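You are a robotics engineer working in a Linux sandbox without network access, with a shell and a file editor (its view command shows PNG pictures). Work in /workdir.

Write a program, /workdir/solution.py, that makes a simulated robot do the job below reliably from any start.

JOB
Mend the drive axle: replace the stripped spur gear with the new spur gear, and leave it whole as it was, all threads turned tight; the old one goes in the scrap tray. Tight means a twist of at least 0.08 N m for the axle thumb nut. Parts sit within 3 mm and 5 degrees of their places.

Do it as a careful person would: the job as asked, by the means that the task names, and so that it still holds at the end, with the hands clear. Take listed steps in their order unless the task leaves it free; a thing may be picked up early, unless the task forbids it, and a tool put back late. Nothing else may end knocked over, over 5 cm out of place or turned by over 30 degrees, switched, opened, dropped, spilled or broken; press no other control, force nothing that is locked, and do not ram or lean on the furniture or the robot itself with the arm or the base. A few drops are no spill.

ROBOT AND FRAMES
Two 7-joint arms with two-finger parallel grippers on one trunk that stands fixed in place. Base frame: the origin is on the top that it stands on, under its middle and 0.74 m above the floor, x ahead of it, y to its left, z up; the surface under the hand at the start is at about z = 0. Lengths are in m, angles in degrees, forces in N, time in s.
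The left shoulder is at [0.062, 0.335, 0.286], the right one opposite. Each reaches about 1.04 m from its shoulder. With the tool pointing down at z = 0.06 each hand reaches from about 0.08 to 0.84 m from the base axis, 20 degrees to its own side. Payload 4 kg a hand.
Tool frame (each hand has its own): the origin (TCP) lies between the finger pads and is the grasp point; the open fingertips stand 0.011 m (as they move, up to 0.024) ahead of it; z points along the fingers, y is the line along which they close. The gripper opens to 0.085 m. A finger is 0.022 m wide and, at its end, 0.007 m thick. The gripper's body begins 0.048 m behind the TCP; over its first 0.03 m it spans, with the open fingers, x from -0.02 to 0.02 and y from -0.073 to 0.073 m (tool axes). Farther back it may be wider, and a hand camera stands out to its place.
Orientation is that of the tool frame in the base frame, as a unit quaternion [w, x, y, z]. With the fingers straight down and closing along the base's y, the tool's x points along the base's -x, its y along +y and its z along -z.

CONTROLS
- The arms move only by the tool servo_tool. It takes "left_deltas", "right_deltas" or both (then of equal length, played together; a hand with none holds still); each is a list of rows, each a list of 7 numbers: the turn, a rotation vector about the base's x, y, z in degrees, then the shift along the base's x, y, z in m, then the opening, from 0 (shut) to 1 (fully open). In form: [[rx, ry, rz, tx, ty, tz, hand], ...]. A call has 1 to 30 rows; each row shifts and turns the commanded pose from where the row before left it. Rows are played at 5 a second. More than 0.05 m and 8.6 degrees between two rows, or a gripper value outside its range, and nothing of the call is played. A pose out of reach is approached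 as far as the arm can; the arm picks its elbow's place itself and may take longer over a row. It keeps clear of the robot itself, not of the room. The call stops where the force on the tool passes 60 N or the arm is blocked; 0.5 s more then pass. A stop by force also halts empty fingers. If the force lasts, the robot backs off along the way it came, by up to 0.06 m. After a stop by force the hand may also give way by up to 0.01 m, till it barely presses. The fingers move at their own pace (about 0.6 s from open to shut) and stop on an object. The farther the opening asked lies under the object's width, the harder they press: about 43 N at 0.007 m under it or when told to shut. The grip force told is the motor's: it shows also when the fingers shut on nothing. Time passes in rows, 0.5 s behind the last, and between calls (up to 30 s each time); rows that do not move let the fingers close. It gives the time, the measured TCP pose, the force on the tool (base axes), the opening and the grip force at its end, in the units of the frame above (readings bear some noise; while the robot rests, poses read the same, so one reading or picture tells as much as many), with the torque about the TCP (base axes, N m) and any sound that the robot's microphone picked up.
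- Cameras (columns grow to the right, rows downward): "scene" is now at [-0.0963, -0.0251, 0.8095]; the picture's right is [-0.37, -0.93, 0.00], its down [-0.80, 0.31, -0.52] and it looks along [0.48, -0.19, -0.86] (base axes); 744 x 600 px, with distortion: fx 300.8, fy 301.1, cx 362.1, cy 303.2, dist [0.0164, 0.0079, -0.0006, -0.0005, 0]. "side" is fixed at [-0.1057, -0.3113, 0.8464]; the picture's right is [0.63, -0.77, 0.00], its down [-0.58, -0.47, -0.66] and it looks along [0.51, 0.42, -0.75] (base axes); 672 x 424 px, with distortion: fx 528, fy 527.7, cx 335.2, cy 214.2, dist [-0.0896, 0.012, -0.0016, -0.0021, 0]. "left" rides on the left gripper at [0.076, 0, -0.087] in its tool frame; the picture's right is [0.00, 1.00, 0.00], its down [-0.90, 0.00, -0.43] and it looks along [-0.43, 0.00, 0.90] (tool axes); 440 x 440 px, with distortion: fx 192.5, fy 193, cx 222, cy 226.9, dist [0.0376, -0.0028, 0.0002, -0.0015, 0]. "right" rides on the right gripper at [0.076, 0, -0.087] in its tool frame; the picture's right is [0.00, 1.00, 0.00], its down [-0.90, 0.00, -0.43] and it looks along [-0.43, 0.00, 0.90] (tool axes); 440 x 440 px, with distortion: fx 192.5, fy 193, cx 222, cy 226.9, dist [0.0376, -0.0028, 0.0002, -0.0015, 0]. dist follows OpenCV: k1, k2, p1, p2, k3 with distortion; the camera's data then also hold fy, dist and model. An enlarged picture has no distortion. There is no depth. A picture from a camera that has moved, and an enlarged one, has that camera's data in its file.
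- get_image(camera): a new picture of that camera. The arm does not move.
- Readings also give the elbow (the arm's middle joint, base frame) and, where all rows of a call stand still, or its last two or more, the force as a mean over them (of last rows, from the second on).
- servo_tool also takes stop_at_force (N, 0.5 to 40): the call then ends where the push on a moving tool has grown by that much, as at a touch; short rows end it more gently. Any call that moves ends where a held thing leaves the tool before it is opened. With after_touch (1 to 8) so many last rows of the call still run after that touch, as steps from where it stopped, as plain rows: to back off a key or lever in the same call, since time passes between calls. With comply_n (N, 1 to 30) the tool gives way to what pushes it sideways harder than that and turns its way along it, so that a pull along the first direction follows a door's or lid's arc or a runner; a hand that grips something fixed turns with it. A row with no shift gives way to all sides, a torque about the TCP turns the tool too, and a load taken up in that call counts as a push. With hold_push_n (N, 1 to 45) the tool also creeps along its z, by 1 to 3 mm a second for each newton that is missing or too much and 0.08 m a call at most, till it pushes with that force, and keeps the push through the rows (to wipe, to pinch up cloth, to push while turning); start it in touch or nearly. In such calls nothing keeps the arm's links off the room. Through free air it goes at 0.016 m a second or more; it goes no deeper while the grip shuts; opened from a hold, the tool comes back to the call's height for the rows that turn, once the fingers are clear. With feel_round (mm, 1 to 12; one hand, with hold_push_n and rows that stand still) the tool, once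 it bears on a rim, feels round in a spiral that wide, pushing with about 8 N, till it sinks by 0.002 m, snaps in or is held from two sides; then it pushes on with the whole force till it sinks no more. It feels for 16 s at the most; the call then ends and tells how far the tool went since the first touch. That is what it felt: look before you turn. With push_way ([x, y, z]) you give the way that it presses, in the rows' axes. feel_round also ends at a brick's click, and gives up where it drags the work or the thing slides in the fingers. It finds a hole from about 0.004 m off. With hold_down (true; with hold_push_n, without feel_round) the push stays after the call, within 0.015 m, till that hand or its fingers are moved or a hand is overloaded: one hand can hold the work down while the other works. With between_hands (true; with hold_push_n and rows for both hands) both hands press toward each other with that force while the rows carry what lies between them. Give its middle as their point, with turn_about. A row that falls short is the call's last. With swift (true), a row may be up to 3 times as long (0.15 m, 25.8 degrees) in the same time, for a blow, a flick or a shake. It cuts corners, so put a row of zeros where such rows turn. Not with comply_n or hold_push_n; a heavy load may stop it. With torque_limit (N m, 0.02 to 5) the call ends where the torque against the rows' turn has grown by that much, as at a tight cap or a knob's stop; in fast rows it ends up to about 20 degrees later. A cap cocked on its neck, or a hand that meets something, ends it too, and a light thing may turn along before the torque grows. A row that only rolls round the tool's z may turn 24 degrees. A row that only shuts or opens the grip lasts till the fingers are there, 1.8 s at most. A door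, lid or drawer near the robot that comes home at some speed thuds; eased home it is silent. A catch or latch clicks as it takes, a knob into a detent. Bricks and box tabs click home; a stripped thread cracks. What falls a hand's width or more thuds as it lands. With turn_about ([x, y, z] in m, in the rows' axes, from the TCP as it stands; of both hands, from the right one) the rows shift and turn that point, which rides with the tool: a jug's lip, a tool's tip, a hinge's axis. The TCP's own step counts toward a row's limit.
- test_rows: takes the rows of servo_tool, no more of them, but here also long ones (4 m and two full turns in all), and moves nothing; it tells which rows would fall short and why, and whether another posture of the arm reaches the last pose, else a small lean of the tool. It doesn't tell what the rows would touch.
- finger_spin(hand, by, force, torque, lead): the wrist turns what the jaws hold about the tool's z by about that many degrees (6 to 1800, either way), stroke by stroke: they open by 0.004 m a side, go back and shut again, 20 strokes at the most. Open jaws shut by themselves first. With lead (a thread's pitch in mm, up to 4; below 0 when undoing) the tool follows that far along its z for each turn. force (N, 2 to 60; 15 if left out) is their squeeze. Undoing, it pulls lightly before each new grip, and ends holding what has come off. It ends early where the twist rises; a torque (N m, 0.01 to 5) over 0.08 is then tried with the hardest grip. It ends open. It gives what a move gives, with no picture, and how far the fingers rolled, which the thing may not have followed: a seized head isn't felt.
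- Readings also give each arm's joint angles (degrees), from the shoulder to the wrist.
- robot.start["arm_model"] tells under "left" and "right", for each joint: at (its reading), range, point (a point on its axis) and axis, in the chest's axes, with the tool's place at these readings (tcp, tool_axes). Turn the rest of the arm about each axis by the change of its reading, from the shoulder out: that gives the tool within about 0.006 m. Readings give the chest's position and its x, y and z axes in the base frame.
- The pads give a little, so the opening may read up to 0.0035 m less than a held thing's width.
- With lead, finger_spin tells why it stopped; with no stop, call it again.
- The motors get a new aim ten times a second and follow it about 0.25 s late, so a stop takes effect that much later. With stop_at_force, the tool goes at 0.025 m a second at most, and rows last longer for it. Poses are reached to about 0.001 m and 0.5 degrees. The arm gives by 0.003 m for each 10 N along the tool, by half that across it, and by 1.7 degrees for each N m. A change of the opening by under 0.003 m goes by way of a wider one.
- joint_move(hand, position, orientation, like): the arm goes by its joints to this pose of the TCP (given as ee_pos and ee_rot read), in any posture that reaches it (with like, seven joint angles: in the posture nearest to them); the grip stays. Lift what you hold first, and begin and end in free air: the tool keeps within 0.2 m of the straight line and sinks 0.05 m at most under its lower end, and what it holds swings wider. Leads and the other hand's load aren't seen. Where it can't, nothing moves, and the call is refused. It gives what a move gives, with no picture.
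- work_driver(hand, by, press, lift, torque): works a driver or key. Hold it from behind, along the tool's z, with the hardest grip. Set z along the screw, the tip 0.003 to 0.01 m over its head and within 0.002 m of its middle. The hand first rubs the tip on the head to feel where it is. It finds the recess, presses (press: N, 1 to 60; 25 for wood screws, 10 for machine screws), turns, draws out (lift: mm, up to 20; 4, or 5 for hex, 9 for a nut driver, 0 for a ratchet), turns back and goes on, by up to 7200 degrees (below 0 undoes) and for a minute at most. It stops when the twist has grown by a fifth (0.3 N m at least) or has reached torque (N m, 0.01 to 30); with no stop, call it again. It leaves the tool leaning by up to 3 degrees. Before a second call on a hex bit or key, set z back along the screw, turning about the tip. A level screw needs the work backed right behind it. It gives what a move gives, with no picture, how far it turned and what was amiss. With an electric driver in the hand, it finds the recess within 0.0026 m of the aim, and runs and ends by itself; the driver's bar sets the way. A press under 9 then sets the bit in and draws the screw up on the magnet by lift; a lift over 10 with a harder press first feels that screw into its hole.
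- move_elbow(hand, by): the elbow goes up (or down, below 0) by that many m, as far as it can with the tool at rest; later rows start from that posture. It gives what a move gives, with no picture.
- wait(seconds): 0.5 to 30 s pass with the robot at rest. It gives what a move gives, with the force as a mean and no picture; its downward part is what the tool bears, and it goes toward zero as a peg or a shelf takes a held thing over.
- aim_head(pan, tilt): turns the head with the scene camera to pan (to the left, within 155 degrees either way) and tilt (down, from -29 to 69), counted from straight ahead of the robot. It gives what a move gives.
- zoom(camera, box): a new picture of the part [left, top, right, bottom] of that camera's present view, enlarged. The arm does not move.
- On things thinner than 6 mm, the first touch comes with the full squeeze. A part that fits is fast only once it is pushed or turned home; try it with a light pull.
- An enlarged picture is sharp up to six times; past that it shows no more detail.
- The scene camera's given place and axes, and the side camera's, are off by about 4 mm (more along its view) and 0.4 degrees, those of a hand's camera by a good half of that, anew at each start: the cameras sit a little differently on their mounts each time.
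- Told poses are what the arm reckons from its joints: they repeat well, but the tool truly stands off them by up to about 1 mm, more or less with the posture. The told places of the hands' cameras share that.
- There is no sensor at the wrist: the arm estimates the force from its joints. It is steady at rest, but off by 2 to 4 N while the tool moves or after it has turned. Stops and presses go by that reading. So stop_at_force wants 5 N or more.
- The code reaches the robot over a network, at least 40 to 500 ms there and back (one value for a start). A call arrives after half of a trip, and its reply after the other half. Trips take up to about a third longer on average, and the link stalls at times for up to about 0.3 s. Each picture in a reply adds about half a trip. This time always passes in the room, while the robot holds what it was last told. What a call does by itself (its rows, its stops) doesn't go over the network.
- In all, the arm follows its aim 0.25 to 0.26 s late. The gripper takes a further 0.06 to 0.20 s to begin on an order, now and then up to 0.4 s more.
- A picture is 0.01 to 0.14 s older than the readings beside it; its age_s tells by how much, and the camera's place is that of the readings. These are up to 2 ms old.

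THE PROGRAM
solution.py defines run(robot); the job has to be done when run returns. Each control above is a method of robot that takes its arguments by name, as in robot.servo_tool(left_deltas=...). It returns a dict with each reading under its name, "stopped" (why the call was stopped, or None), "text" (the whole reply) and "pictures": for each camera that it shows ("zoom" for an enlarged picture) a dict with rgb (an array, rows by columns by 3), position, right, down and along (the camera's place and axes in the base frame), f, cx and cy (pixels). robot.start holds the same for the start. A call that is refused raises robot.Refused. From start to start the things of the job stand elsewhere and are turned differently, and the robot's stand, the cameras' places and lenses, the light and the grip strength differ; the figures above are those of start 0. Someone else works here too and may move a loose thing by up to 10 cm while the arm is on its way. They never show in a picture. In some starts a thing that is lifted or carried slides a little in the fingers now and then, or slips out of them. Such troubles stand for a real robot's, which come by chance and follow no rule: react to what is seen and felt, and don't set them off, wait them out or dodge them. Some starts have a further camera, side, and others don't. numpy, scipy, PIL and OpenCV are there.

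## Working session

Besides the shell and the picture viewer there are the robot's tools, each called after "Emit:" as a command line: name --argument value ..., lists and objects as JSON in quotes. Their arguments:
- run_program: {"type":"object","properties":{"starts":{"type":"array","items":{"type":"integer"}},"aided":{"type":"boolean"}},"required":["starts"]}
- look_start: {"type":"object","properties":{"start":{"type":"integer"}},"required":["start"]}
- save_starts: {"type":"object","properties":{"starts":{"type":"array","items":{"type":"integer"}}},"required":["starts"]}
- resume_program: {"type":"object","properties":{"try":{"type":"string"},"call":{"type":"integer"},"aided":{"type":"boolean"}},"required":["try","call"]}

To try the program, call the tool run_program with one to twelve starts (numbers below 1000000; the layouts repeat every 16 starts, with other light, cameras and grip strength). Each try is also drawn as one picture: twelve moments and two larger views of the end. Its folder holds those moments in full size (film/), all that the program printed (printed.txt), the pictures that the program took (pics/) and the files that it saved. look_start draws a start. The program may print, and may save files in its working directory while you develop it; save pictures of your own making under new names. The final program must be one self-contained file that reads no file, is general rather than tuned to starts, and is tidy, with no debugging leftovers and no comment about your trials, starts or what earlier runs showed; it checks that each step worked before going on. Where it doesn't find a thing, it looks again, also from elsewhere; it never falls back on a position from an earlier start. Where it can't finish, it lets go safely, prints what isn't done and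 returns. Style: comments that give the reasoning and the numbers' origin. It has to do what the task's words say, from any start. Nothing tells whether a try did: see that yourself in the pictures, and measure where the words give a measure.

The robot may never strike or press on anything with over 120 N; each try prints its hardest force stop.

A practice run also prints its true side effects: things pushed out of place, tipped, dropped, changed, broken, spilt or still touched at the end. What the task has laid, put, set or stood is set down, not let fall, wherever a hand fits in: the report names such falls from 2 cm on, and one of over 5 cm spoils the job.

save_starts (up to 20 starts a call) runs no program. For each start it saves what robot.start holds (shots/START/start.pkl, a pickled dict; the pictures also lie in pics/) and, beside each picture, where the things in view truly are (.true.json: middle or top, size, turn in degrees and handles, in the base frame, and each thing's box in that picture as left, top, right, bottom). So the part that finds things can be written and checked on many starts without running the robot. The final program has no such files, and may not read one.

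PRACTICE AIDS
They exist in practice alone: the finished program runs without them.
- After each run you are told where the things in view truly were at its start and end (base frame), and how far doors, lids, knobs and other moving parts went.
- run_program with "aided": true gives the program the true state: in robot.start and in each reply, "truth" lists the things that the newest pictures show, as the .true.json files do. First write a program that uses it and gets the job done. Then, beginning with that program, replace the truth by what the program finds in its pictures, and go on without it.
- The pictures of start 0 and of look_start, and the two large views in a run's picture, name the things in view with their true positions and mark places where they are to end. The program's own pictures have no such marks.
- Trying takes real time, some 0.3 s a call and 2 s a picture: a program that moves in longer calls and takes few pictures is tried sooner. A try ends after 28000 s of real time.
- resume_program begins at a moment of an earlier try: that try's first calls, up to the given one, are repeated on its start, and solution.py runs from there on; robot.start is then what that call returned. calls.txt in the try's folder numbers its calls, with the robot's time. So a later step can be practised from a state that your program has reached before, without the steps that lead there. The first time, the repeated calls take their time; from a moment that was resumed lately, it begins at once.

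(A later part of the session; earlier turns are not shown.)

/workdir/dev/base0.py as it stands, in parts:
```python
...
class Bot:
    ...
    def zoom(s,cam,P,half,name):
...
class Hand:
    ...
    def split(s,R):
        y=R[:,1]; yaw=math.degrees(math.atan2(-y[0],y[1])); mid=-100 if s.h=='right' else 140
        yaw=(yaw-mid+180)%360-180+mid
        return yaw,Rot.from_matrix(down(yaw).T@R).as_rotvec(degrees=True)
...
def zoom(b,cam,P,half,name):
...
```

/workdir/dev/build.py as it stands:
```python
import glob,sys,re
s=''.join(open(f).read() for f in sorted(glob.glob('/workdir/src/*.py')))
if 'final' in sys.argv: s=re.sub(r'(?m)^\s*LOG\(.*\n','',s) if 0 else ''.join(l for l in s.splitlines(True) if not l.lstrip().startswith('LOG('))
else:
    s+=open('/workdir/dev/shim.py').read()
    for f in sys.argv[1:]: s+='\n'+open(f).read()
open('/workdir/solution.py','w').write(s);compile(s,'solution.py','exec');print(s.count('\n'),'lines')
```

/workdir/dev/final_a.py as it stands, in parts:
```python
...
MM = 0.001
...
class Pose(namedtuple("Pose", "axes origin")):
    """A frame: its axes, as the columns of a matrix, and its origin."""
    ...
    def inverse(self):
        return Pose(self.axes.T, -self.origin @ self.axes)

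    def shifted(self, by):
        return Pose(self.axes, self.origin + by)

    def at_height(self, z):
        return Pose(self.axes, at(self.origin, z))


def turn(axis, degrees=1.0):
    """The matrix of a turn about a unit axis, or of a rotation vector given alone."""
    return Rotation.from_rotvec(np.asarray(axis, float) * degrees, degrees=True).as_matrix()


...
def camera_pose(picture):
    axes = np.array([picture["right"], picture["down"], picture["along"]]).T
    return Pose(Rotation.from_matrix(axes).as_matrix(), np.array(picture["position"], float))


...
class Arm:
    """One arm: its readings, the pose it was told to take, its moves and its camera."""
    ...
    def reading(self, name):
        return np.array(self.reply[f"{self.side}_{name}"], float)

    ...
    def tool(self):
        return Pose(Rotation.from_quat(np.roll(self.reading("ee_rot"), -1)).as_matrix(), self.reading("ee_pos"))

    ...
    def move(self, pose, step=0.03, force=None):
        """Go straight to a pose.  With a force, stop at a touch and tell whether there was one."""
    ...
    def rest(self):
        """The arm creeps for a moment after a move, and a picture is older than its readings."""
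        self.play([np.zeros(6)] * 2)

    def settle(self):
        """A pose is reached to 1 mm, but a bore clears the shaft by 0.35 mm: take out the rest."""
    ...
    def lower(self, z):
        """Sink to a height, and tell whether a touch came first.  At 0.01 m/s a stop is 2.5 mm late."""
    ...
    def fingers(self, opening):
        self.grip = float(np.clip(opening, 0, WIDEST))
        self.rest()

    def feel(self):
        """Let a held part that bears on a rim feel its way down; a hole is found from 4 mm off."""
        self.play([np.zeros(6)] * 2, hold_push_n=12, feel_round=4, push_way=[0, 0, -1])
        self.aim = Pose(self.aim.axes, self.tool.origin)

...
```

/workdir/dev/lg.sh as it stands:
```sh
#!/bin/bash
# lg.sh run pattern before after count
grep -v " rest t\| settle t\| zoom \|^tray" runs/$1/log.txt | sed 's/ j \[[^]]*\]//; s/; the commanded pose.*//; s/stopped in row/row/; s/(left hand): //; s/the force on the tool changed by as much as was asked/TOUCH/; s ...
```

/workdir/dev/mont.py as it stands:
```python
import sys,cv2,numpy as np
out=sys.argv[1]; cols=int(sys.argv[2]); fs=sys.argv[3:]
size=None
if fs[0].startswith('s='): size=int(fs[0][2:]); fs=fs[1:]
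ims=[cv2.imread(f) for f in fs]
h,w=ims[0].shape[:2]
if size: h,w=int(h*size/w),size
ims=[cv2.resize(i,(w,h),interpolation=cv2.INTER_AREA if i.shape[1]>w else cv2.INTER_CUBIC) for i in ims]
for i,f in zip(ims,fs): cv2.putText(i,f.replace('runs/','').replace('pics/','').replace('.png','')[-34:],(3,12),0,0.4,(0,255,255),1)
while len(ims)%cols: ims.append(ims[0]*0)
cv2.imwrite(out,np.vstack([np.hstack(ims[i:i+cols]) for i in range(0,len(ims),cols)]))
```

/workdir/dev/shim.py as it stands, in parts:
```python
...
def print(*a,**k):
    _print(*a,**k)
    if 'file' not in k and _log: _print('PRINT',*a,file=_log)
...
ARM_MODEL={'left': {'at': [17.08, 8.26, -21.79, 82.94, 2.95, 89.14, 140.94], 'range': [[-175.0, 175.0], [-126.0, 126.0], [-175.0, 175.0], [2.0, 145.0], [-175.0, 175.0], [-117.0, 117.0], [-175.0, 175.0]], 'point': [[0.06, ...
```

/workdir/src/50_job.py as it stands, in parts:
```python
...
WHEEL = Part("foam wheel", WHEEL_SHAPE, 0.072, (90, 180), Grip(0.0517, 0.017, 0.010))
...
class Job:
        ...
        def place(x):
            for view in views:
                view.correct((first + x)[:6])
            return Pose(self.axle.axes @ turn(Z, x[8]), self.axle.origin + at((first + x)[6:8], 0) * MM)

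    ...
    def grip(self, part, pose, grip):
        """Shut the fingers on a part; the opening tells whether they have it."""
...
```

Emit:
run_program --starts '[653312,268001,777970,376099,833972,724149,882550,775991,683864,555945,30570,881339]'

```text
start 653312: the program ran to its end; ended at 1089 s after 439 calls; force stops 0; side effects: none; picture: runs/021_start653312/film.png
truly, at the start (base frame, m): new spur gear middle [0.26, 0.032, 0.005], turned 86.0 degrees; foam wheel middle [0.377, -0.07, 0.089], turned -90.0 degrees; thrust cone middle [0.377, -0.07, 0.109], turned -90.0 degrees; axle thumb nut middle [0.377, -0.07, 0.122], turned -90.0 degrees; stripped spur gear middle [0.377, -0.07, 0.055], turned -90.0 degrees; scrap top [0.397, 0.095, 0.004], turned -87.0 degrees; scrap tray middle [0.397, 0.095, 0.013], turned -87.0 degrees; drive axle leaflet middle [0.609, -0.025, 0.133], turned -98.0 degrees; upper wishbone middle [0.38, 0.296, 0.004], turned -94.0 degrees; lower wishbone middle [0.294, 0.326, 0.023], turned -87.0 degrees; cross brace middle [0.462, 0.32, 0.004], turned -85.0 degrees
truly, at the end (base frame, m): new spur gear middle [0.377, -0.07, 0.055], turned 89.0 degrees; foam wheel middle [0.378, -0.07, 0.089], turned -90.0 degrees; thrust cone middle [0.377, -0.07, 0.109], turned -89.0 degrees; axle thumb nut middle [0.377, -0.07, 0.122], turned 158.0 degrees; stripped spur gear middle [0.397, 0.098, 0.009], turned -13.0 degrees; scrap top [0.397, 0.096, 0.004], turned -87.0 degrees; scrap tray middle [0.397, 0.096, 0.013], turned -87.0 degrees; upper wishbone middle [0.38, 0.296, 0.004], turned -94.0 degrees; lower wishbone middle [0.294, 0.326, 0.023], turned -87.0 degrees; cross brace middle [0.462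, 0.32, 0.004], turned -85.0 degrees; drive axle leaflet middle [0.609, -0.025, 0.133], turned -98.0 degrees; right steering block middle [0.378, 0.386, 0.009], turned -95.0 degrees; riser block middle [0.292, 0.41, 0.004], turned -86.0 degrees; kingpin spring middle [0.452, 0.395, 0.006], turned -90.0 degrees; bumper plate middle [0.514, 0.355, 0.004], turned -93.0 degrees; thumb nut middle [0.277, 0.465, 0.006], turned -90.0 degrees
The axle is mended and the stripped gear lies in the scrap tray.

start 268001: the program ran to its end; ended at 566 s after 277 calls; force stops 0; side effects: none; picture: runs/021_start268001/film.png
truly, at the start (base frame, m): new spur gear middle [0.275, -0.211, 0.005], turned 56.0 degrees; drive hub middle [0.277, -0.07, 0.07], turned -90.0 degrees; foam wheel middle [0.277, -0.07, 0.089], turned -90.0 degrees; thrust cone middle [0.277, -0.07, 0.109], turned -90.0 degrees; axle thumb nut middle [0.277, -0.07, 0.122], turned -90.0 degrees; stripped spur gear middle [0.277, -0.07, 0.055], turned -90.0 degrees; scrap top [0.297, 0.095, 0.004], turned -87.0 degrees; scrap tray middle [0.297, 0.095, 0.013], turned -87.0 degrees; drive axle leaflet middle [0.512, -0.142, 0.133], turned -86.0 degrees; cross brace middle [0.362, 0.32, 0.004], turned -85.0 degrees; bumper plate middle [0.414, 0.355, 0.004], turned -93.0 degrees; upper wishbone middle [0.28, 0.296, 0.004], turned -94.0 degrees; kingpin spring middle [0.352, 0.395, 0.006], turned -90.0 degrees
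truly, at the end (base frame, m): new spur gear middle [0.275, -0.211, 0.005], turned 56.0 degrees; drive hub middle [0.17, 0.011, 0.01], turned -101.0 degrees; foam wheel middle [0.171, 0.012, 0.029], turned -100.0 degrees; thrust cone middle [0.201, -0.162, 0.007], turned -103.0 degrees; axle thumb nut middle [0.161, -0.094, 0.006], turned 133.0 degrees; stripped spur gear middle [0.277, -0.07, 0.055], turned -90.0 degrees; scrap top [0.297, 0.095, 0.004], turned -87.0 degrees; scrap tray middle [0.297, 0.095, 0.013], turned -87.0 degrees; drive axle leaflet middle [0.512, -0.142, 0.133], turned -86.0 degrees; upper wishbone middle [0.28, 0.296, 0.004], turned -94.0 degrees; lower wishbone middle [0.194, 0.326, 0.023], turned -87.0 degrees; cross brace middle [0.362, 0.32, 0.004], turned -85.0 degrees
Trying again: the drive hub is not to be seen.
Trying again: the drive hub is not to be seen.
Trying again: the drive hub is not to be seen.
Trying again: the drive hub is not to be seen.
Trying again: the drive hub is not to be seen.
Stopped: the drive hub is not to be seen. Not done: take off the drive hub; lay the stripped gear in the scrap tray; put on the new gear; put on the drive hub; put on the foam wheel; put on the thrust cone; put on the thumb nut; see that the stripped gear is still in the tray.

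start 777970: the program ran to its end; ended at 1028 s after 452 calls; force stops 0; side effects: none; picture: runs/021_start777970/film.png
truly, at the start (base frame, m): new spur gear middle [0.282, -0.051, 0.005], turned -91.0 degrees; foam wheel middle [0.277, -0.12, 0.089], turned -90.0 degrees; thrust cone middle [0.277, -0.12, 0.109], turned -90.0 degrees; axle thumb nut middle [0.277, -0.12, 0.122], turned -90.0 degrees; stripped spur gear middle [0.277, -0.12, 0.055], turned -90.0 degrees; scrap top [0.28, -0.235, 0.004], turned -19.0 degrees; drive axle leaflet middle [0.508, 0.003, 0.133], turned -85.0 degrees; blue pit towel middle [0.291, -0.687, 0.021], its own corners [[0.255, -0.649, 0.001], [0.205, -0.758, 0.002], [0.441, -0.692, 0.001], [0.302, -0.578, 0.001]], 26% lying open; scrap tray middle [0.28, -0.235, 0.013], turned -19.0 degrees; cross brace middle [0.362, 0.27, 0.004], turned -85.0 degrees; bumper plate middle [0.414, 0.305, 0.004], turned -93.0 degrees
truly, at the end (base frame, m): new spur gear middle [0.277, -0.12, 0.055], turned -89.0 degrees; foam wheel middle [0.277, -0.119, 0.089], turned -91.0 degrees; thrust cone middle [0.277, -0.12, 0.109], turned -91.0 degrees; axle thumb nut middle [0.277, -0.12, 0.122], turned -139.0 degrees; stripped spur gear middle [0.281, -0.233, 0.009], turned -94.0 degrees; scrap top [0.282, -0.234, 0.004], turned -18.0 degrees; scrap tray middle [0.282, -0.234, 0.013], turned -18.0 degrees; drive axle leaflet middle [0.508, 0.003, 0.133], turned -85.0 degrees
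The axle is mended and the stripped gear lies in the scrap tray.

start 376099: the program ran to its end; ended at 1089 s after 446 calls; force stops 0; side effects: none; picture: runs/021_start376099/film.png
truly, at the start (base frame, m): new spur gear middle [0.35, -0.268, 0.005], turned 35.0 degrees; foam wheel middle [0.327, -0.07, 0.089], turned -90.0 degrees; thrust cone middle [0.327, -0.07, 0.109], turned -90.0 degrees; axle thumb nut middle [0.327, -0.07, 0.122], turned -90.0 degrees; stripped spur gear middle [0.327, -0.07, 0.055], turned -90.0 degrees; scrap top [0.347, 0.095, 0.004], turned -87.0 degrees; drive axle leaflet middle [0.561, 0.039, 0.133], turned -85.0 degrees; scrap tray middle [0.347, 0.095, 0.013], turned -87.0 degrees; cross brace middle [0.412, 0.32, 0.004], turned -85.0 degrees; upper wishbone middle [0.33, 0.296, 0.004], turned -94.0 degrees; bumper plate middle [0.464, 0.355, 0.004], turned -93.0 degrees; kingpin spring middle [0.402, 0.395, 0.006], turned -90.0 degrees
truly, at the end (base frame, m): new spur gear middle [0.327, -0.07, 0.055], turned 44.0 degrees; foam wheel middle [0.327, -0.07, 0.089], turned -90.0 degrees; thrust cone middle [0.327, -0.07, 0.109], turned -89.0 degrees; axle thumb nut middle [0.327, -0.07, 0.122], turned 153.0 degrees; stripped spur gear middle [0.347, 0.095, 0.009], turned -27.0 degrees; scrap top [0.347, 0.095, 0.004], turned -87.0 degrees; scrap tray middle [0.347, 0.095, 0.013], turned -87.0 degrees; upper wishbone middle [0.33, 0.296, 0.004], turned -94.0 degrees; lower wishbone middle [0.243, 0.326, 0.023], turned -87.0 degrees; drive axle leaflet middle [0.561, 0.039, 0.133], turned -85.0 degrees; cross brace middle [0.412, 0.32, 0.004], turned -85.0 degrees; right steering block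 middle [0.328, 0.386, 0.009], turned -95.0 degrees; riser block middle [0.242, 0.41, 0.004], turned -86.0 degrees; kingpin spring middle [0.402, 0.395, 0.006], turned -90.0 degrees; bumper plate middle [0.464, 0.355, 0.004], turned -93.0 degrees; thumb nut middle [0.227, 0.465, 0.006], turned -90.0 degrees
The axle is mended and the stripped gear lies in the scrap tray.

start 833972: the program ran to its end; ended at 980 s after 433 calls; force stops 0; side effects: none; picture: runs/021_start833972/film.png
truly, at the start (base frame, m): new spur gear middle [0.46, -0.146, 0.005], turned -131.0 degrees; foam wheel middle [0.377, -0.12, 0.089], turned -90.0 degrees; thrust cone middle [0.377, -0.12, 0.109], turned -90.0 degrees; axle thumb nut middle [0.377, -0.12, 0.122], turned -90.0 degrees; stripped spur gear middle [0.377, -0.12, 0.055], turned -90.0 degrees; scrap top [0.397, 0.045, 0.004], turned -87.0 degrees; drive axle leaflet middle [0.624, -0.034, 0.133], turned -86.0 degrees; scrap tray middle [0.397, 0.045, 0.013], turned -87.0 degrees
truly, at the end (base frame, m): new spur gear middle [0.377, -0.12, 0.055], turned -134.0 degrees; foam wheel middle [0.377, -0.119, 0.089], turned -90.0 degrees; thrust cone middle [0.377, -0.12, 0.109], turned -89.0 degrees; axle thumb nut middle [0.377, -0.12, 0.122], turned 155.0 degrees; stripped spur gear middle [0.395, 0.044, 0.009], turned 0.0 degrees; scrap top [0.397, 0.045, 0.004], turned -87.0 degrees; scrap tray middle [0.397, 0.045, 0.013], turned -87.0 degrees; upper wishbone middle [0.38, 0.246, 0.004], turned -94.0 degrees; lower wishbone middle [0.293, 0.276, 0.023], turned -87.0 degrees; cross brace middle [0.462, 0.27, 0.004], turned -85.0 degrees; drive axle leaflet middle [0.624, -0.034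, 0.133], turned -86.0 degrees; right steering block middle [0.378, 0.336, 0.009], turned -95.0 degrees; riser block middle [0.292, 0.36, 0.004], turned -86.0 degrees; kingpin spring middle [0.452, 0.345, 0.006], turned -90.0 degrees; bumper plate middle [0.514, 0.305, 0.004], turned -93.0 degrees; thumb nut middle [0.277, 0.415, 0.006], turned -90.0 degrees
The axle is mended and the stripped gear lies in the scrap tray.

start 724149: the program ran to its end; ended at 1169 s after 455 calls; force stops 0; side effects: none; picture: runs/021_start724149/film.png
truly, at the start (base frame, m): new spur gear middle [0.436, -0.196, 0.005], turned 55.0 degrees; foam wheel middle [0.377, -0.12, 0.089], turned -90.0 degrees; thrust cone middle [0.377, -0.12, 0.109], turned -90.0 degrees; axle thumb nut middle [0.377, -0.12, 0.122], turned -90.0 degrees; stripped spur gear middle [0.377, -0.12, 0.055], turned -90.0 degrees; scrap top [0.397, 0.045, 0.004], turned -87.0 degrees; drive axle leaflet middle [0.601, -0.053, 0.133], turned -95.0 degrees; scrap tray middle [0.397, 0.045, 0.013], turned -87.0 degrees; cross brace middle [0.462, 0.27, 0.004], turned -85.0 degrees; upper wishbone middle [0.38, 0.246, 0.004], turned -94.0 degrees; bumper plate middle [0.514, 0.305, 0.004], turned -93.0 degrees
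truly, at the end (base frame, m): new spur gear middle [0.377, -0.12, 0.055], turned 133.0 degrees; foam wheel middle [0.377, -0.121, 0.089], turned -88.0 degrees; thrust cone middle [0.377, -0.12, 0.109], turned -82.0 degrees; axle thumb nut middle [0.377, -0.12, 0.122], turned 137.0 degrees; stripped spur gear middle [0.396, 0.046, 0.009], turned -75.0 degrees; scrap top [0.395, 0.045, 0.004], turned -87.0 degrees; scrap tray middle [0.395, 0.045, 0.013], turned -87.0 degrees; upper wishbone middle [0.38, 0.246, 0.004], turned -94.0 degrees; lower wishbone middle [0.293, 0.276, 0.023], turned -87.0 degrees; cross brace middle [0.462, 0.27, 0.004], turned -85.0 degrees; drive axle leaflet middle [0.601, -0.053, 0.133], turned -95.0 degrees; right steering block middle [0.378, 0.336, 0.009], turned -95.0 degrees; riser block middle [0.292, 0.36, 0.004], turned -86.0 degrees; kingpin spring middle [0.452, 0.345, 0.006], turned -90.0 degrees; bumper plate middle [0.514, 0.305, 0.004], turned -93.0 degrees; thumb nut middle [0.277, 0.415, 0.006], turned -90.0 degrees
Trying again: the arm did not get there (stopped in row 5 (left hand): the held thing left the tool; the commanded pose is now the measured one).
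The axle is mended and the stripped gear lies in the scrap tray.

start 882550: the program ran to its end; ended at 1041 s after 451 calls; force stops 0; side effects: none; picture: runs/021_start882550/film.png
truly, at the start (base frame, m): new spur gear middle [0.228, -0.254, 0.005], turned 69.0 degrees; foam wheel middle [0.175, 0.005, 0.089], turned -45.0 degrees; thrust cone middle [0.175, 0.005, 0.109], turned -45.0 degrees; axle thumb nut middle [0.175, 0.005, 0.122], turned -45.0 degrees; stripped spur gear middle [0.175, 0.005, 0.055], turned -45.0 degrees; scrap top [0.072, 0.136, 0.004], turned -42.0 degrees; drive axle leaflet middle [0.364, 0.165, 0.133], turned -47.0 degrees; blue pit towel middle [0.585, -0.386, 0.021], its own corners [[0.533, -0.385, 0.001], [0.574, -0.498, 0.002], [0.695, -0.284, 0.001], [0.517, -0.302, 0.001]], 26% lying open
truly, at the end (base frame, m): new spur gear middle [0.175, 0.005, 0.055], turned 89.0 degrees; foam wheel middle [0.175, 0.005, 0.089], turned -45.0 degrees; thrust cone middle [0.175, 0.005, 0.109], turned -44.0 degrees; axle thumb nut middle [0.175, 0.005, 0.122], turned -162.0 degrees; stripped spur gear middle [0.073, 0.138, 0.009], turned -31.0 degrees; scrap top [0.072, 0.136, 0.004], turned -42.0 degrees; scrap tray middle [0.072, 0.136, 0.013], turned -42.0 degrees; upper wishbone middle [-0.082, 0.266, 0.004], turned -49.0 degrees; lower wishbone middle [-0.164, 0.226, 0.023], turned -42.0 degrees; cross brace middle [-0.041, 0.341, 0.004], turned -40.0 degrees; right steering block middle [-0.147, 0.328, 0.009], turned -50.0 degrees; riser block middle [-0.225, 0.284, 0.004], turned -41.0 degrees; kingpin spring middle [-0.101, 0.387, 0.006], turned -45.0 degrees; bumper plate middle [-0.029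, 0.402, 0.004], turned -48.0 degrees; drive axle leaflet middle [0.364, 0.165, 0.133], turned -47.0 degrees; thumb nut middle [-0.274, 0.313, 0.006], turned -45.0 degrees
The axle is mended and the stripped gear lies in the scrap tray.

start 775991: the program ran to its end; ended at 1041 s after 423 calls; force stops 0; side effects: none; picture: runs/021_start775991/film.png
truly, at the start (base frame, m): new spur gear middle [0.363, -0.112, 0.005], turned 64.0 degrees; foam wheel middle [0.277, -0.07, 0.089], turned -90.0 degrees; thrust cone middle [0.277, -0.07, 0.109], turned -90.0 degrees; axle thumb nut middle [0.277, -0.07, 0.122], turned -90.0 degrees; stripped spur gear middle [0.277, -0.07, 0.055], turned -90.0 degrees; scrap top [0.297, 0.095, 0.004], turned -87.0 degrees; drive axle leaflet middle [0.532, -0.16, 0.133], turned -86.0 degrees; scrap tray middle [0.297, 0.095, 0.013], turned -87.0 degrees; upper wishbone middle [0.28, 0.296, 0.004], turned -94.0 degrees; cross brace middle [0.362, 0.32, 0.004], turned -85.0 degrees
truly, at the end (base frame, m): new spur gear middle [0.277, -0.07, 0.055], turned 46.0 degrees; foam wheel middle [0.276, -0.07, 0.089], turned -90.0 degrees; thrust cone middle [0.277, -0.07, 0.109], turned -91.0 degrees; axle thumb nut middle [0.277, -0.07, 0.122], turned -122.0 degrees; stripped spur gear middle [0.298, 0.095, 0.009], turned -59.0 degrees; scrap top [0.297, 0.095, 0.004], turned -87.0 degrees; scrap tray middle [0.297, 0.095, 0.013], turned -87.0 degrees; upper wishbone middle [0.28, 0.296, 0.004], turned -94.0 degrees; lower wishbone middle [0.193, 0.326, 0.023], turned -87.0 degrees; cross brace middle [0.362, 0.32, 0.004], turned -85.0 degrees; right steering block middle [0.278, 0.386, 0.009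], turned -95.0 degrees; kingpin spring middle [0.352, 0.395, 0.006], turned -90.0 degrees; riser block middle [0.192, 0.41, 0.004], turned -86.0 degrees; bumper plate middle [0.414, 0.355, 0.004], turned -93.0 degrees; thumb nut middle [0.177, 0.465, 0.006], turned -90.0 degrees
The axle is mended and the stripped gear lies in the scrap tray.

start 683864: the program ran to its end; ended at 1143 s after 426 calls; force stops 0; side effects: none; picture: runs/021_start683864/film.png
truly, at the start (base frame, m): new spur gear middle [0.384, -0.107, 0.005], turned 16.0 degrees; foam wheel middle [0.277, -0.07, 0.089], turned -90.0 degrees; thrust cone middle [0.277, -0.07, 0.109], turned -90.0 degrees; axle thumb nut middle [0.277, -0.07, 0.122], turned -90.0 degrees; stripped spur gear middle [0.277, -0.07, 0.055], turned -90.0 degrees; scrap top [0.297, 0.095, 0.004], turned -87.0 degrees; drive axle leaflet middle [0.532, -0.098, 0.133], turned -91.0 degrees; scrap tray middle [0.297, 0.095, 0.013], turned -87.0 degrees
truly, at the end (base frame, m): new spur gear middle [0.277, -0.07, 0.055], turned 91.0 degrees; foam wheel middle [0.277, -0.069, 0.089], turned -90.0 degrees; thrust cone middle [0.277, -0.07, 0.109], turned -91.0 degrees; axle thumb nut middle [0.277, -0.07, 0.122], turned -123.0 degrees; stripped spur gear middle [0.295, 0.098, 0.009], turned -74.0 degrees; scrap top [0.297, 0.095, 0.004], turned -87.0 degrees; scrap tray middle [0.297, 0.095, 0.013], turned -87.0 degrees; upper wishbone middle [0.28, 0.296, 0.004], turned -94.0 degrees; lower wishbone middle [0.193, 0.326, 0.023], turned -87.0 degrees; cross brace middle [0.362, 0.32, 0.004], turned -85.0 degrees; right steering block middle [0.278, 0.386, 0.009], turned -95.0 degrees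; riser block middle [0.192, 0.41, 0.004], turned -86.0 degrees; kingpin spring middle [0.352, 0.395, 0.006], turned -90.0 degrees; bumper plate middle [0.414, 0.355, 0.004], turned -93.0 degrees; thumb nut middle [0.177, 0.465, 0.006], turned -90.0 degrees; drive axle leaflet middle [0.532, -0.098, 0.133], turned -91.0 degrees
The axle is mended and the stripped gear lies in the scrap tray.

start 555945: the program ran to its end; ended at 1055 s after 453 calls; force stops 0; side effects: none; picture: runs/021_start555945/film.png
truly, at the start (base frame, m): new spur gear middle [0.191, -0.159, 0.005], turned 93.0 degrees; drive hub middle [0.277, -0.07, 0.07], turned -90.0 degrees; foam wheel middle [0.277, -0.07, 0.089], turned -90.0 degrees; thrust cone middle [0.277, -0.07, 0.109], turned -90.0 degrees; axle thumb nut middle [0.277, -0.07, 0.122], turned -90.0 degrees; stripped spur gear middle [0.277, -0.07, 0.055], turned -90.0 degrees; scrap top [0.297, 0.095, 0.004], turned -87.0 degrees; drive axle leaflet middle [0.517, -0.06, 0.133], turned -95.0 degrees; scrap tray middle [0.297, 0.095, 0.013], turned -87.0 degrees; upper wishbone middle [0.28, 0.296, 0.004], turned -94.0 degrees; cross brace middle [0.362, 0.32, 0.004], turned -85.0 degrees
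truly, at the end (base frame, m): new spur gear middle [0.277, -0.07, 0.055], turned 135.0 degrees; drive hub middle [0.277, -0.07, 0.07], turned -92.0 degrees; foam wheel middle [0.277, -0.07, 0.089], turned -90.0 degrees; thrust cone middle [0.277, -0.07, 0.109], turned -90.0 degrees; axle thumb nut middle [0.277, -0.07, 0.122], turned 148.0 degrees; stripped spur gear middle [0.3, 0.092, 0.009], turned -14.0 degrees; scrap top [0.297, 0.095, 0.004], turned -87.0 degrees; scrap tray middle [0.297, 0.095, 0.013], turned -87.0 degrees; upper wishbone middle [0.28, 0.296, 0.004], turned -94.0 degrees; lower wishbone middle [0.194, 0.326, 0.023], turned -87.0 degrees; cross brace middle [0.362, 0.32, 0.004], turned -85.0 degrees; right steering block middle [0.278, 0.386, 0.009], turned -95.0 degrees; riser block middle [0.192, 0.41, 0.004], turned -86.0 degrees; kingpin spring middle [0.352, 0.395, 0.006], turned -90.0 degrees; bumper plate middle [0.414, 0.355, 0.004], turned -93.0 degrees; drive axle leaflet middle [0.517, -0.06, 0.133], turned -95.0 degrees
The axle is mended and the stripped gear lies in the scrap tray.

start 30570: the program ran to its end; ended at 1030 s after 438 calls; force stops 0; side effects: none; picture: runs/021_start30570/film.png
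truly, at the start (base frame, m): new spur gear middle [0.256, -0.064, 0.005], turned -128.0 degrees; foam wheel middle [0.377, -0.07, 0.089], turned -90.0 degrees; thrust cone middle [0.377, -0.07, 0.109], turned -90.0 degrees; axle thumb nut middle [0.377, -0.07, 0.122], turned -90.0 degrees; stripped spur gear middle [0.377, -0.07, 0.055], turned -90.0 degrees; scrap top [0.397, 0.095, 0.004], turned -87.0 degrees; drive axle leaflet middle [0.604, -0.051, 0.133], turned -82.0 degrees; scrap tray middle [0.397, 0.095, 0.013], turned -87.0 degrees; upper wishbone middle [0.38, 0.296, 0.004], turned -94.0 degrees
truly, at the end (base frame, m): new spur gear middle [0.377, -0.07, 0.055], turned -135.0 degrees; foam wheel middle [0.377, -0.07, 0.089], turned -90.0 degrees; thrust cone middle [0.377, -0.069, 0.109], turned -88.0 degrees; axle thumb nut middle [0.377, -0.07, 0.122], turned 158.0 degrees; stripped spur gear middle [0.395, 0.097, 0.009], turned -13.0 degrees; scrap top [0.397, 0.095, 0.004], turned -87.0 degrees; scrap tray middle [0.397, 0.095, 0.013], turned -87.0 degrees; upper wishbone middle [0.38, 0.296, 0.004], turned -94.0 degrees; lower wishbone middle [0.293, 0.326, 0.023], turned -87.0 degrees; cross brace middle [0.462, 0.32, 0.004], turned -85.0 degrees; right steering block middle [0.378, 0.386, 0.009], turned -95.0 degrees; drive axle leaflet middle [0.604, -0.051, 0.133], turned -82.0 degrees; riser block middle [0.292, 0.41, 0.004], turned -86.0 degrees; kingpin spring middle [0.452, 0.395, 0.006], turned -90.0 degrees; bumper plate middle [0.514, 0.355, 0.004], turned -93.0 degrees; thumb nut middle [0.277, 0.465, 0.006], turned -90.0 degrees
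The axle is mended and the stripped gear lies in the scrap tray.

start 881339: the program ran to its end; ended at 1102 s after 451 calls; force stops 0; side effects: none; picture: runs/021_start881339/film.png
truly, at the start (base frame, m): new spur gear middle [0.216, -0.323, 0.005], turned -113.0 degrees; foam wheel middle [0.277, -0.17, 0.089], turned -90.0 degrees; thrust cone middle [0.277, -0.17, 0.109], turned -90.0 degrees; axle thumb nut middle [0.277, -0.17, 0.122], turned -90.0 degrees; stripped spur gear middle [0.277, -0.17, 0.055], turned -90.0 degrees; scrap top [0.297, -0.005, 0.004], turned -87.0 degrees; drive axle leaflet middle [0.515, -0.221, 0.133], turned -85.0 degrees; scrap tray middle [0.297, -0.005, 0.013], turned -87.0 degrees; blue pit towel middle [0.291, -0.737, 0.021], its own corners [[0.255, -0.699, 0.001], [0.205, -0.808, 0.002], [0.441, -0.742, 0.001], [0.302, -0.628, 0.001]], 26% lying open; cross brace middle [0.362, 0.22, 0.004], turned -85.0 degrees
truly, at the end (base frame, m): new spur gear middle [0.277, -0.17, 0.055], turned -135.0 degrees; foam wheel middle [0.277, -0.17, 0.089], turned -152.0 degrees; thrust cone middle [0.277, -0.17, 0.109], turned -92.0 degrees; axle thumb nut middle [0.277, -0.17, 0.122], turned -170.0 degrees; stripped spur gear middle [0.297, -0.004, 0.009], turned -78.0 degrees; scrap top [0.297, -0.005, 0.004], turned -87.0 degrees; scrap tray middle [0.297, -0.005, 0.013], turned -87.0 degrees; upper wishbone middle [0.28, 0.196, 0.004], turned -94.0 degrees; lower wishbone middle [0.193, 0.226, 0.023], turned -87.0 degrees; cross brace middle [0.362, 0.22, 0.004], turned -85.0 degrees; right steering block middle [0.278, 0.286, 0.009], turned -95.0 degrees; bumper plate middle [0.414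, 0.255, 0.004], turned -93.0 degrees; kingpin spring middle [0.352, 0.295, 0.006], turned -90.0 degrees; riser block middle [0.192, 0.31, 0.004], turned -86.0 degrees; thumb nut middle [0.177, 0.365, 0.006], turned -90.0 degrees; drive axle leaflet middle [0.515, -0.221, 0.133], turned -85.0 degrees
The axle is mended and the stripped gear lies in the scrap tray.
```

```bash
cd /workdir; r=runs/021_start268001; ls $r/pics | grep png | tr '\n' ' '; echo; sed -n '125,165p' $r/calls.txt | cut -c1-220
```

```text
000_left.png 000_right.png 000_scene.png 000_side.png 005_scene.png 006_zoom.png 007_zoom.png 014_zoom.png 018_zoom.png 022_zoom.png 026_zoom.png 030_zoom.png 036_zoom.png 050_zoom.png 067_zoom.png 082_zoom.png 083_zoom.png 096_zoom.png 107_zoom.png 108_zoom.png 121_zoom.png 130_zoom.png 131_zoom.png 144_zoom.png 148_zoom.png 153_zoom.png 156_zoom.png 159_zoom.png 162_zoom.png 165_zoom.png 172_zoom.png 175_zoom.png 180_zoom.png 183_zoom.png 186_zoom.png 190_zoom.png 193_zoom.png 199_zoom.png 202_zoom.png 207_zoom.png 211_zoom.png 214_zoom.png 217_zoom.png 220_zoom.png 226_zoom.png 229_zoom.png 235_zoom.png 238_zoom.png 241_zoom.png 244_zoom.png 247_zoom.png 253_zoom.png 256_zoom.png 262_zoom.png 265_zoom.png 268_zoom.png 271_zoom.png 274_zoom.png 280_zoom.png 283_zoom.png 289_zoom.png 292_zoom.png 295_zoom.png 298_zoom.png 301_zoom.png 
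125 390.4 s servo_tool
126 394.7 s joint_move
127 394.9 s zoom
128 400.6 s joint_move
129 401.6 s servo_tool
130 401.8 s test_rows
131 403.1 s servo_tool
132 403.3 s zoom
133 403.6 s test_rows
134 404.7 s servo_tool
135 404.8 s zoom
136 405.2 s test_rows
137 406.9 s servo_tool
138 407.1 s zoom
139 407.4 s test_rows
140 410.2 s servo_tool
141 410.4 s zoom
142 410.7 s test_rows
143 412.6 s servo_tool
144 412.7 s zoom
145 414.0 s servo_tool
146 415.1 s servo_tool
147 416.7 s servo_tool
148 417.7 s servo_tool
149 418.8 s servo_tool
150 419.0 s zoom
151 420.3 s servo_tool
152 424.6 s joint_move
153 424.7 s zoom
154 430.4 s joint_move
155 431.5 s servo_tool
156 431.7 s test_rows
157 432.9 s servo_tool
158 433.1 s zoom
159 433.4 s test_rows
160 434.5 s servo_tool
161 434.7 s zoom
162 435.1 s test_rows
163 436.7 s servo_tool
164 436.9 s zoom
165 437.2 s test_rows
```

```bash
cd /workdir; r=runs/021_start268001/pics; python dev/mont.py /tmp/m.png 3 s=400 $r/121_zoom.png $r/130_zoom.png $r/131_zoom.png $r/144_zoom.png $r/148_zoom.png $r/159_zoom.png; sed -n '100,125p' runs/021_start268001/calls.txt | tr '\n' ';'; for s in 17 16; do W=150 dev/lg.sh 018_start$s "take off the foam" 0 16; done
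```

```text
100 349.1 s servo_tool;101 350.8 s servo_tool;102 351.9 s servo_tool;103 352.0 s zoom;104 355.8 s servo_tool;105 356.7 s servo_tool;106 357.7 s servo_tool;107 359.0 s servo_tool;108 363.5 s servo_tool;109 364.8 s servo_tool;110 368.0 s servo_tool;111 368.2 s zoom;112 370.7 s zoom;113 372.1 s test_rows;114 373.1 s servo_tool;115 374.7 s servo_tool;116 376.4 s servo_tool;117 380.1 s servo_tool;118 381.6 s servo_tool;119 383.0 s servo_tool;120 385.0 s servo_tool;121 386.7 s servo_tool;122 387.9 s servo_tool;123 389.0 s servo_tool;124 389.1 s zoom;125 390.4 s servo_tool;===== take off the foam wheel
 #107 move t 363.0 [276.9 -68.2 177.3] F [0.2, 1.6, -1.4] o 0.0297 g 0.1 | 
 TRUE thrust cone [0.181, -0.14, 0.007] -104.0 0
on_axle foam wheel 0.98 [-0.2 -0.1 0.14] 0.14
 #112 move t 369.6 [276.9 -68.6 177.5] F [1.3, 0.8, -2.1] o 0.0663 g 0.1 | 
 #113 move t 370.6 [277.4 -68.6 137.9] F [-1.0, 0.9, -1.7] o 0.0663 g 0.0 | 
 #117 move t 378.5 [277.1 -69.2 100.2] F [0.9, 0.3, 0.1] o 0.0663 g 0.1 | 
 #119 move t 382.8 [277.1 -69.3 162.9] F [0.5, -1.8, -0.2] o 0.0515 g 38.0 | 
 TRUE foam wheel [0.277, -0.07, 0.152] -90.0 1
hold foam wheel 0.89 [ 1.1 1.19 27.54] was [ 0.33 0.16 27.95] axis [-0. 0.99] False
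choose 5.6 [(0, 0, 0.0)] 1
 #123 move t 387.3 [276.8 -69.3 178.5] F [1.5, -0.5, 0.6] o 0.0515 g 38.4 | 
 #124 move t 389.2 [ 101.7 -132.6 178.5] F [1.2, 0.2, 0.0] o 0.0515 g 37.9 | 
 #125 move t 390.8 [ 102.9 -133. 63.5] F [0.1, -0.2, -0.4] o 0.0515 g 38.2 | 
 #126 move t 395.4 [ 102.4 -132.9 28.4] F [1.0, -0.6, 3.0] o 0.0515 g 38.3 | row 20 TOUCH
 #129 move t 399.6 [ 102.8 -132.8 178.3] F [0.8, 0.2, 0.5] o 0.0657 g 0.1 | 
===== take off the drive hub
===== take off the foam wheel
 #104 move t 392.6 [377.3 -69.6 178.3] F [-1.9, -1.1, 0.9] o 0.0296 g 0.1 | 
 TRUE thrust cone [0.36, -0.188, 0.007] -98.0 0
on_axle foam wheel 0.97 [ 0.34 -0.38 0.21] -0.86
 #109 move t 401.2 [377. -69.5 177.7] F [-3.2, -1.2, -0.8] o 0.066 g 0.0 | 
 #110 move t 402.4 [377.2 -69.8 136.8] F [-3.0, 0.1, 1.3] o 0.066 g 0.0 | 
 #112 move t 408.6 [376.5 -69.7 98.8] F [1.2, -1.2, 0.7] o 0.066 g 0.1 | 
 #117 move t 417.9 [376.8 -69.7 161.4] F [-0.3, 1.7, 0.9] o 0.052 g 32.3 | 
 TRUE drive hub [0.377, -0.07, 0.07] -90.0 0
 TRUE foam wheel [0.377, -0.07, 0.152] -90.0 1
hold foam wheel 0.86 [ 0.78 0.49 26.85] was [ 0.44 0.45 28.16] axis [-0.16 0.8 ] False
 TRUE foam wheel [0.377, -0.07, 0.151] -90.0 1
choose 4.0 [(0, 0, 0.0)] 1
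 #121 move t 423.8 [376.7 -69.7 176.9] F [0.5, -0.1, -0.2] o 0.052 g 32.0 | 
 #122 move t 425.8 [ 275.8 -157.2 177.1] F [-0.3, -0.5, 1.8] o 0.052 g 31.6 | 
 #123 move t 427.6 [ 275.9 -157.2 62.1] F [-0.4, 0.1, 0.7] o 0.052 g 32.1 | 
 #124 move t 432.6 [ 275.7 -156.7 27.3] F [1.6, -1.0, 2.1] o 0.052 g 32.4 | row 20 TOUCH
```

View /tmp/m.png

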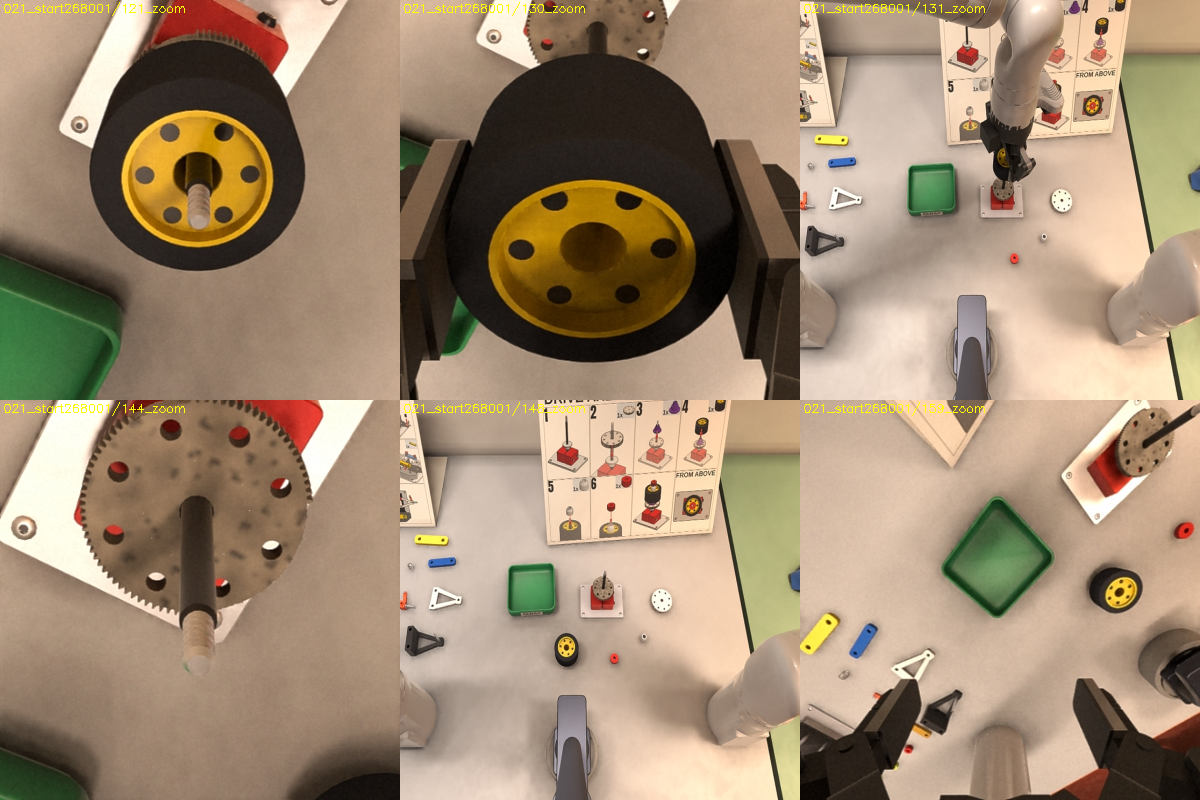

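```bash
cd /workdir; cat > dev/probe_stuck.py <<'E'
def run(robot):
    global _log
    r=robot.wait(seconds=0.5);r['pictures']={c:robot.get_image(camera=c)['pictures'][c] for c in('left','right','scene')}
    r['arm_model']=robot.start.get('arm_model') or ARM_MODEL;robot.start=r
    a=min((Arm(robot,s) for s in('left','right')),key=lambda a:a.tool.origin[2]);a.grip=WHEEL.grip.width-0.01
    side=robot.get_image(camera='side')['pictures']['side']
    def T(tag):
        p=camera_pose(side).inverse().place(np.array([0.277,-0.07,0.1]));c=side['f']*p[:2]/p[2]+[side['cx'],side['cy']]
        z=robot.zoom(camera='side',box=[int(c[0]-60),int(c[1]-45),int(c[0]+60),int(c[1]+45)])
        cv2.imwrite(f'{tag}.png',z['pictures']['zoom']['rgb'][:,:,::-1])
        print(tag,a.tool.origin*1000,a.reading('contact_force'),[(o['name'][-5:],o['centre'],o.get('yaw'),o.get('tilt')) for o in z['truth'] if any(k in o['name'] for k in('hub','wheel','stripped'))])
    T('a0');z0=a.aim.origin[2]
    for k in range(8):
        a.move(a.aim.shifted(0.7*MM*Z));a.rest();print(' ',round((a.tool.origin[2]-z0)*1000,1),a.reading('contact_force'),[l for l in a.reply['text'].split('\n') if 'sound' in l or 'click' in l])
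    T('a1')
    a.move(a.aim.at_height(z0+0.025),5*MM,25);a.rest();T('a2')
    for k in range(5):
        print(a.lower(z0-0.006),a.tool.origin[2]-z0,a.reading('contact_force'),[l for l in a.reply['text'].split('\n') if 'sound' in l or 'click' in l])
        a.fingers(0.06);a.move(a.aim.at_height(z0));robot.wait(seconds=2);a.fingers(WHEEL.grip.width-0.01)
        a.move(a.aim.at_height(z0+0.025),5*MM,25);a.rest();T(f'b{k}')
E
python dev/build.py dev/probe_stuck.py
```

```text
1612 lines
```

Emit:
resume_program --try "021_start268001" --call 109 --aided true

```text
start 268001: the program ran to its end; ended at 449 s after 66 calls; force stops 0; side effects: ax wheel is still touched; picture: runs/022_start268001/film.png
truly, at the start (base frame, m): new spur gear middle [0.275, -0.211, 0.005], turned 56.0 degrees; drive hub middle [0.277, -0.07, 0.07], turned -90.0 degrees; foam wheel middle [0.277, -0.07, 0.089], turned -90.0 degrees; thrust cone middle [0.277, -0.07, 0.109], turned -90.0 degrees; axle thumb nut middle [0.277, -0.07, 0.122], turned -90.0 degrees; stripped spur gear middle [0.277, -0.07, 0.055], turned -90.0 degrees; scrap top [0.297, 0.095, 0.004], turned -87.0 degrees; scrap tray middle [0.297, 0.095, 0.013], turned -87.0 degrees; drive axle leaflet middle [0.512, -0.142, 0.133], turned -86.0 degrees; cross brace middle [0.362, 0.32, 0.004], turned -85.0 degrees; bumper plate middle [0.414, 0.355, 0.004], turned -93.0 degrees; upper wishbone middle [0.28, 0.296, 0.004], turned -94.0 degrees; kingpin spring middle [0.352, 0.395, 0.006], turned -90.0 degrees
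truly, at the end (base frame, m): new spur gear middle [0.275, -0.211, 0.005], turned 56.0 degrees; drive hub middle [0.277, -0.07, 0.094], turned -90.0 degrees; foam wheel middle [0.278, -0.069, 0.113], turned -90.0 degrees; thrust cone middle [0.201, -0.162, 0.007], turned -103.0 degrees; axle thumb nut middle [0.161, -0.094, 0.006], turned 133.0 degrees; stripped spur gear middle [0.277, -0.07, 0.055], turned -90.0 degrees; scrap top [0.297, 0.095, 0.004], turned -87.0 degrees; scrap tray middle [0.297, 0.095, 0.013], turned -87.0 degrees; drive axle leaflet middle [0.512, -0.142, 0.133], turned -86.0 degrees; upper wishbone middle [0.28, 0.296, 0.004], turned -94.0 degrees; cross brace middle [0.362, 0.32, 0.004], turned -85.0 degrees; lower wishbone middle [0.194, 0.326, 0.023], turned -87.0 degrees
a0 [278.4 -69.2 100. ] [1.7 0.5 0.9] [('e hub', [0.277, -0.07, 0.069], -91.0, 0), ('wheel', [0.278, -0.07, 0.089], -91.0, 0), (' gear', [0.277, -0.07, 0.055], -90.0, 0)]
  1.2 [ 1.9  0.6 -0.4] []
  1.8 [ 1.3  0.8 -1.9] []
  1.8 [ 1.6  0.4 -1.8] []
  2.9 [ 2.6 -0.6 -2. ] []
  3.6 [ 2.  -1.1 -1.6] []
  3.7 [ 1.4 -0.6 -1.4] []
  4.4 [ 0.4  0.  -1.9] []
  5.3 [ 1.   0.4 -0.8] []
a1 [278.3 -69.5 105.3] [ 1.   0.4 -0.8] [('e hub', [0.277, -0.07, 0.069], -92.0, 0), ('wheel', [0.278, -0.069, 0.094], -91.0, 0), (' gear', [0.277, -0.07, 0.055], -90.0, 0)]
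a2 [278.4 -68.6 125.3] [-0.2  0.8 -0.4] [('e hub', [0.277, -0.07, 0.07], -92.0, 0), ('wheel', [0.278, -0.069, 0.114], -91.0, 0), (' gear', [0.277, -0.07, 0.055], -90.0, 0)]
True 0.006099999999999994 [0.7 0.1 2.6] []
b0 [278.5 -69.4 125. ] [ 0.8  1.4 -1. ] [('e hub', [0.277, -0.07, 0.07], -92.0, 0), ('wheel', [0.278, -0.07, 0.113], -91.0, 0), (' gear', [0.277, -0.07, 0.055], -90.0, 0)]
True 0.006699999999999998 [-0.8 -0.8  2.3] []
b1 [278.  -69.1 125.6] [1.7 2.  0.1] [('e hub', [0.277, -0.07, 0.069], -92.0, 0), ('wheel', [0.278, -0.07, 0.114], -91.0, 0), (' gear', [0.277, -0.07, 0.055], -90.0, 0)]
True 0.0068000000000000005 [-3.6 -0.4  2.8] []
b2 [278.7 -68.7 124.6] [-2.7 -1.3 -1.6] [('e hub', [0.277, -0.07, 0.07], -89.0, 0), ('wheel', [0.279, -0.07, 0.113], -91.0, 0), (' gear', [0.277, -0.07, 0.055], -90.0, 0)]
True 0.0076999999999999985 [0.9 0.3 3.3] []
b3 [277.9 -68.8 125.1] [-0.6 -0.4 -2.8] [('e hub', [0.277, -0.07, 0.07], -89.0, 0), ('wheel', [0.278, -0.07, 0.121], -91.0, 2), (' gear', [0.277, -0.07, 0.055], -90.0, 0)]
True -0.00040000000000001146 [-0.2 -0.6  4.9] []
b4 [278.1 -68.8 124.6] [0.2 1.2 0.9] [('e hub', [0.277, -0.07, 0.094], -90.0, 0), ('wheel', [0.278, -0.069, 0.113], -90.0, 0), (' gear', [0.277, -0.07, 0.055], -90.0, 0)]
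```

```bash
cd /workdir; python - <<'E'
s=open('dev/probe_stuck.py').read()
s=s[:s.index("    T('a0')")]+'''    T('a0');z0=a.aim.origin[2];home=a.aim
    def fast(): a.move(a.aim.at_height(z0+0.015),5*MM,25)
    def slow():
        a.move(a.aim.at_height(z0+0.004),0.3*MM,25);fast()
    def swift(): a.move(a.aim.at_height(z0+0.015),15*MM)
    def twist():
        a.move(Pose(turn(Z,15)@a.aim.axes,a.aim.origin));a.move(Pose(home.axes,a.aim.origin+4*MM*Z),1*MM);fast()
    for k,f in enumerate([fast,slow,fast,swift,fast,twist,slow,swift,twist,fast,slow,swift,twist]):
        f();a.rest();T(f'{f.__name__}{k}')
        a.lower(z0-0.004)
        if a.tool.origin[2]>z0+0.003: a.feel();print('   felt',a.tool.origin[2]-z0)
        a.fingers(0.06);a.move(home);a.settle();robot.wait(seconds=2);a.fingers(WHEEL.grip.width-0.01)
'''
s=s.replace("print(tag,a.tool.origin*1000,a.reading('contact_force'),[(o['name'][-5:],o['centre'],o.get('yaw'),o.get('tilt'))","print(tag,a.tool.origin*1000,[(o['name'][-5:],o['centre'][2],o.get('yaw'))")
open('dev/probe_stuck.py','w').write(s)
E
python dev/build.py dev/probe_stuck.py
```

```text
1615 lines
```

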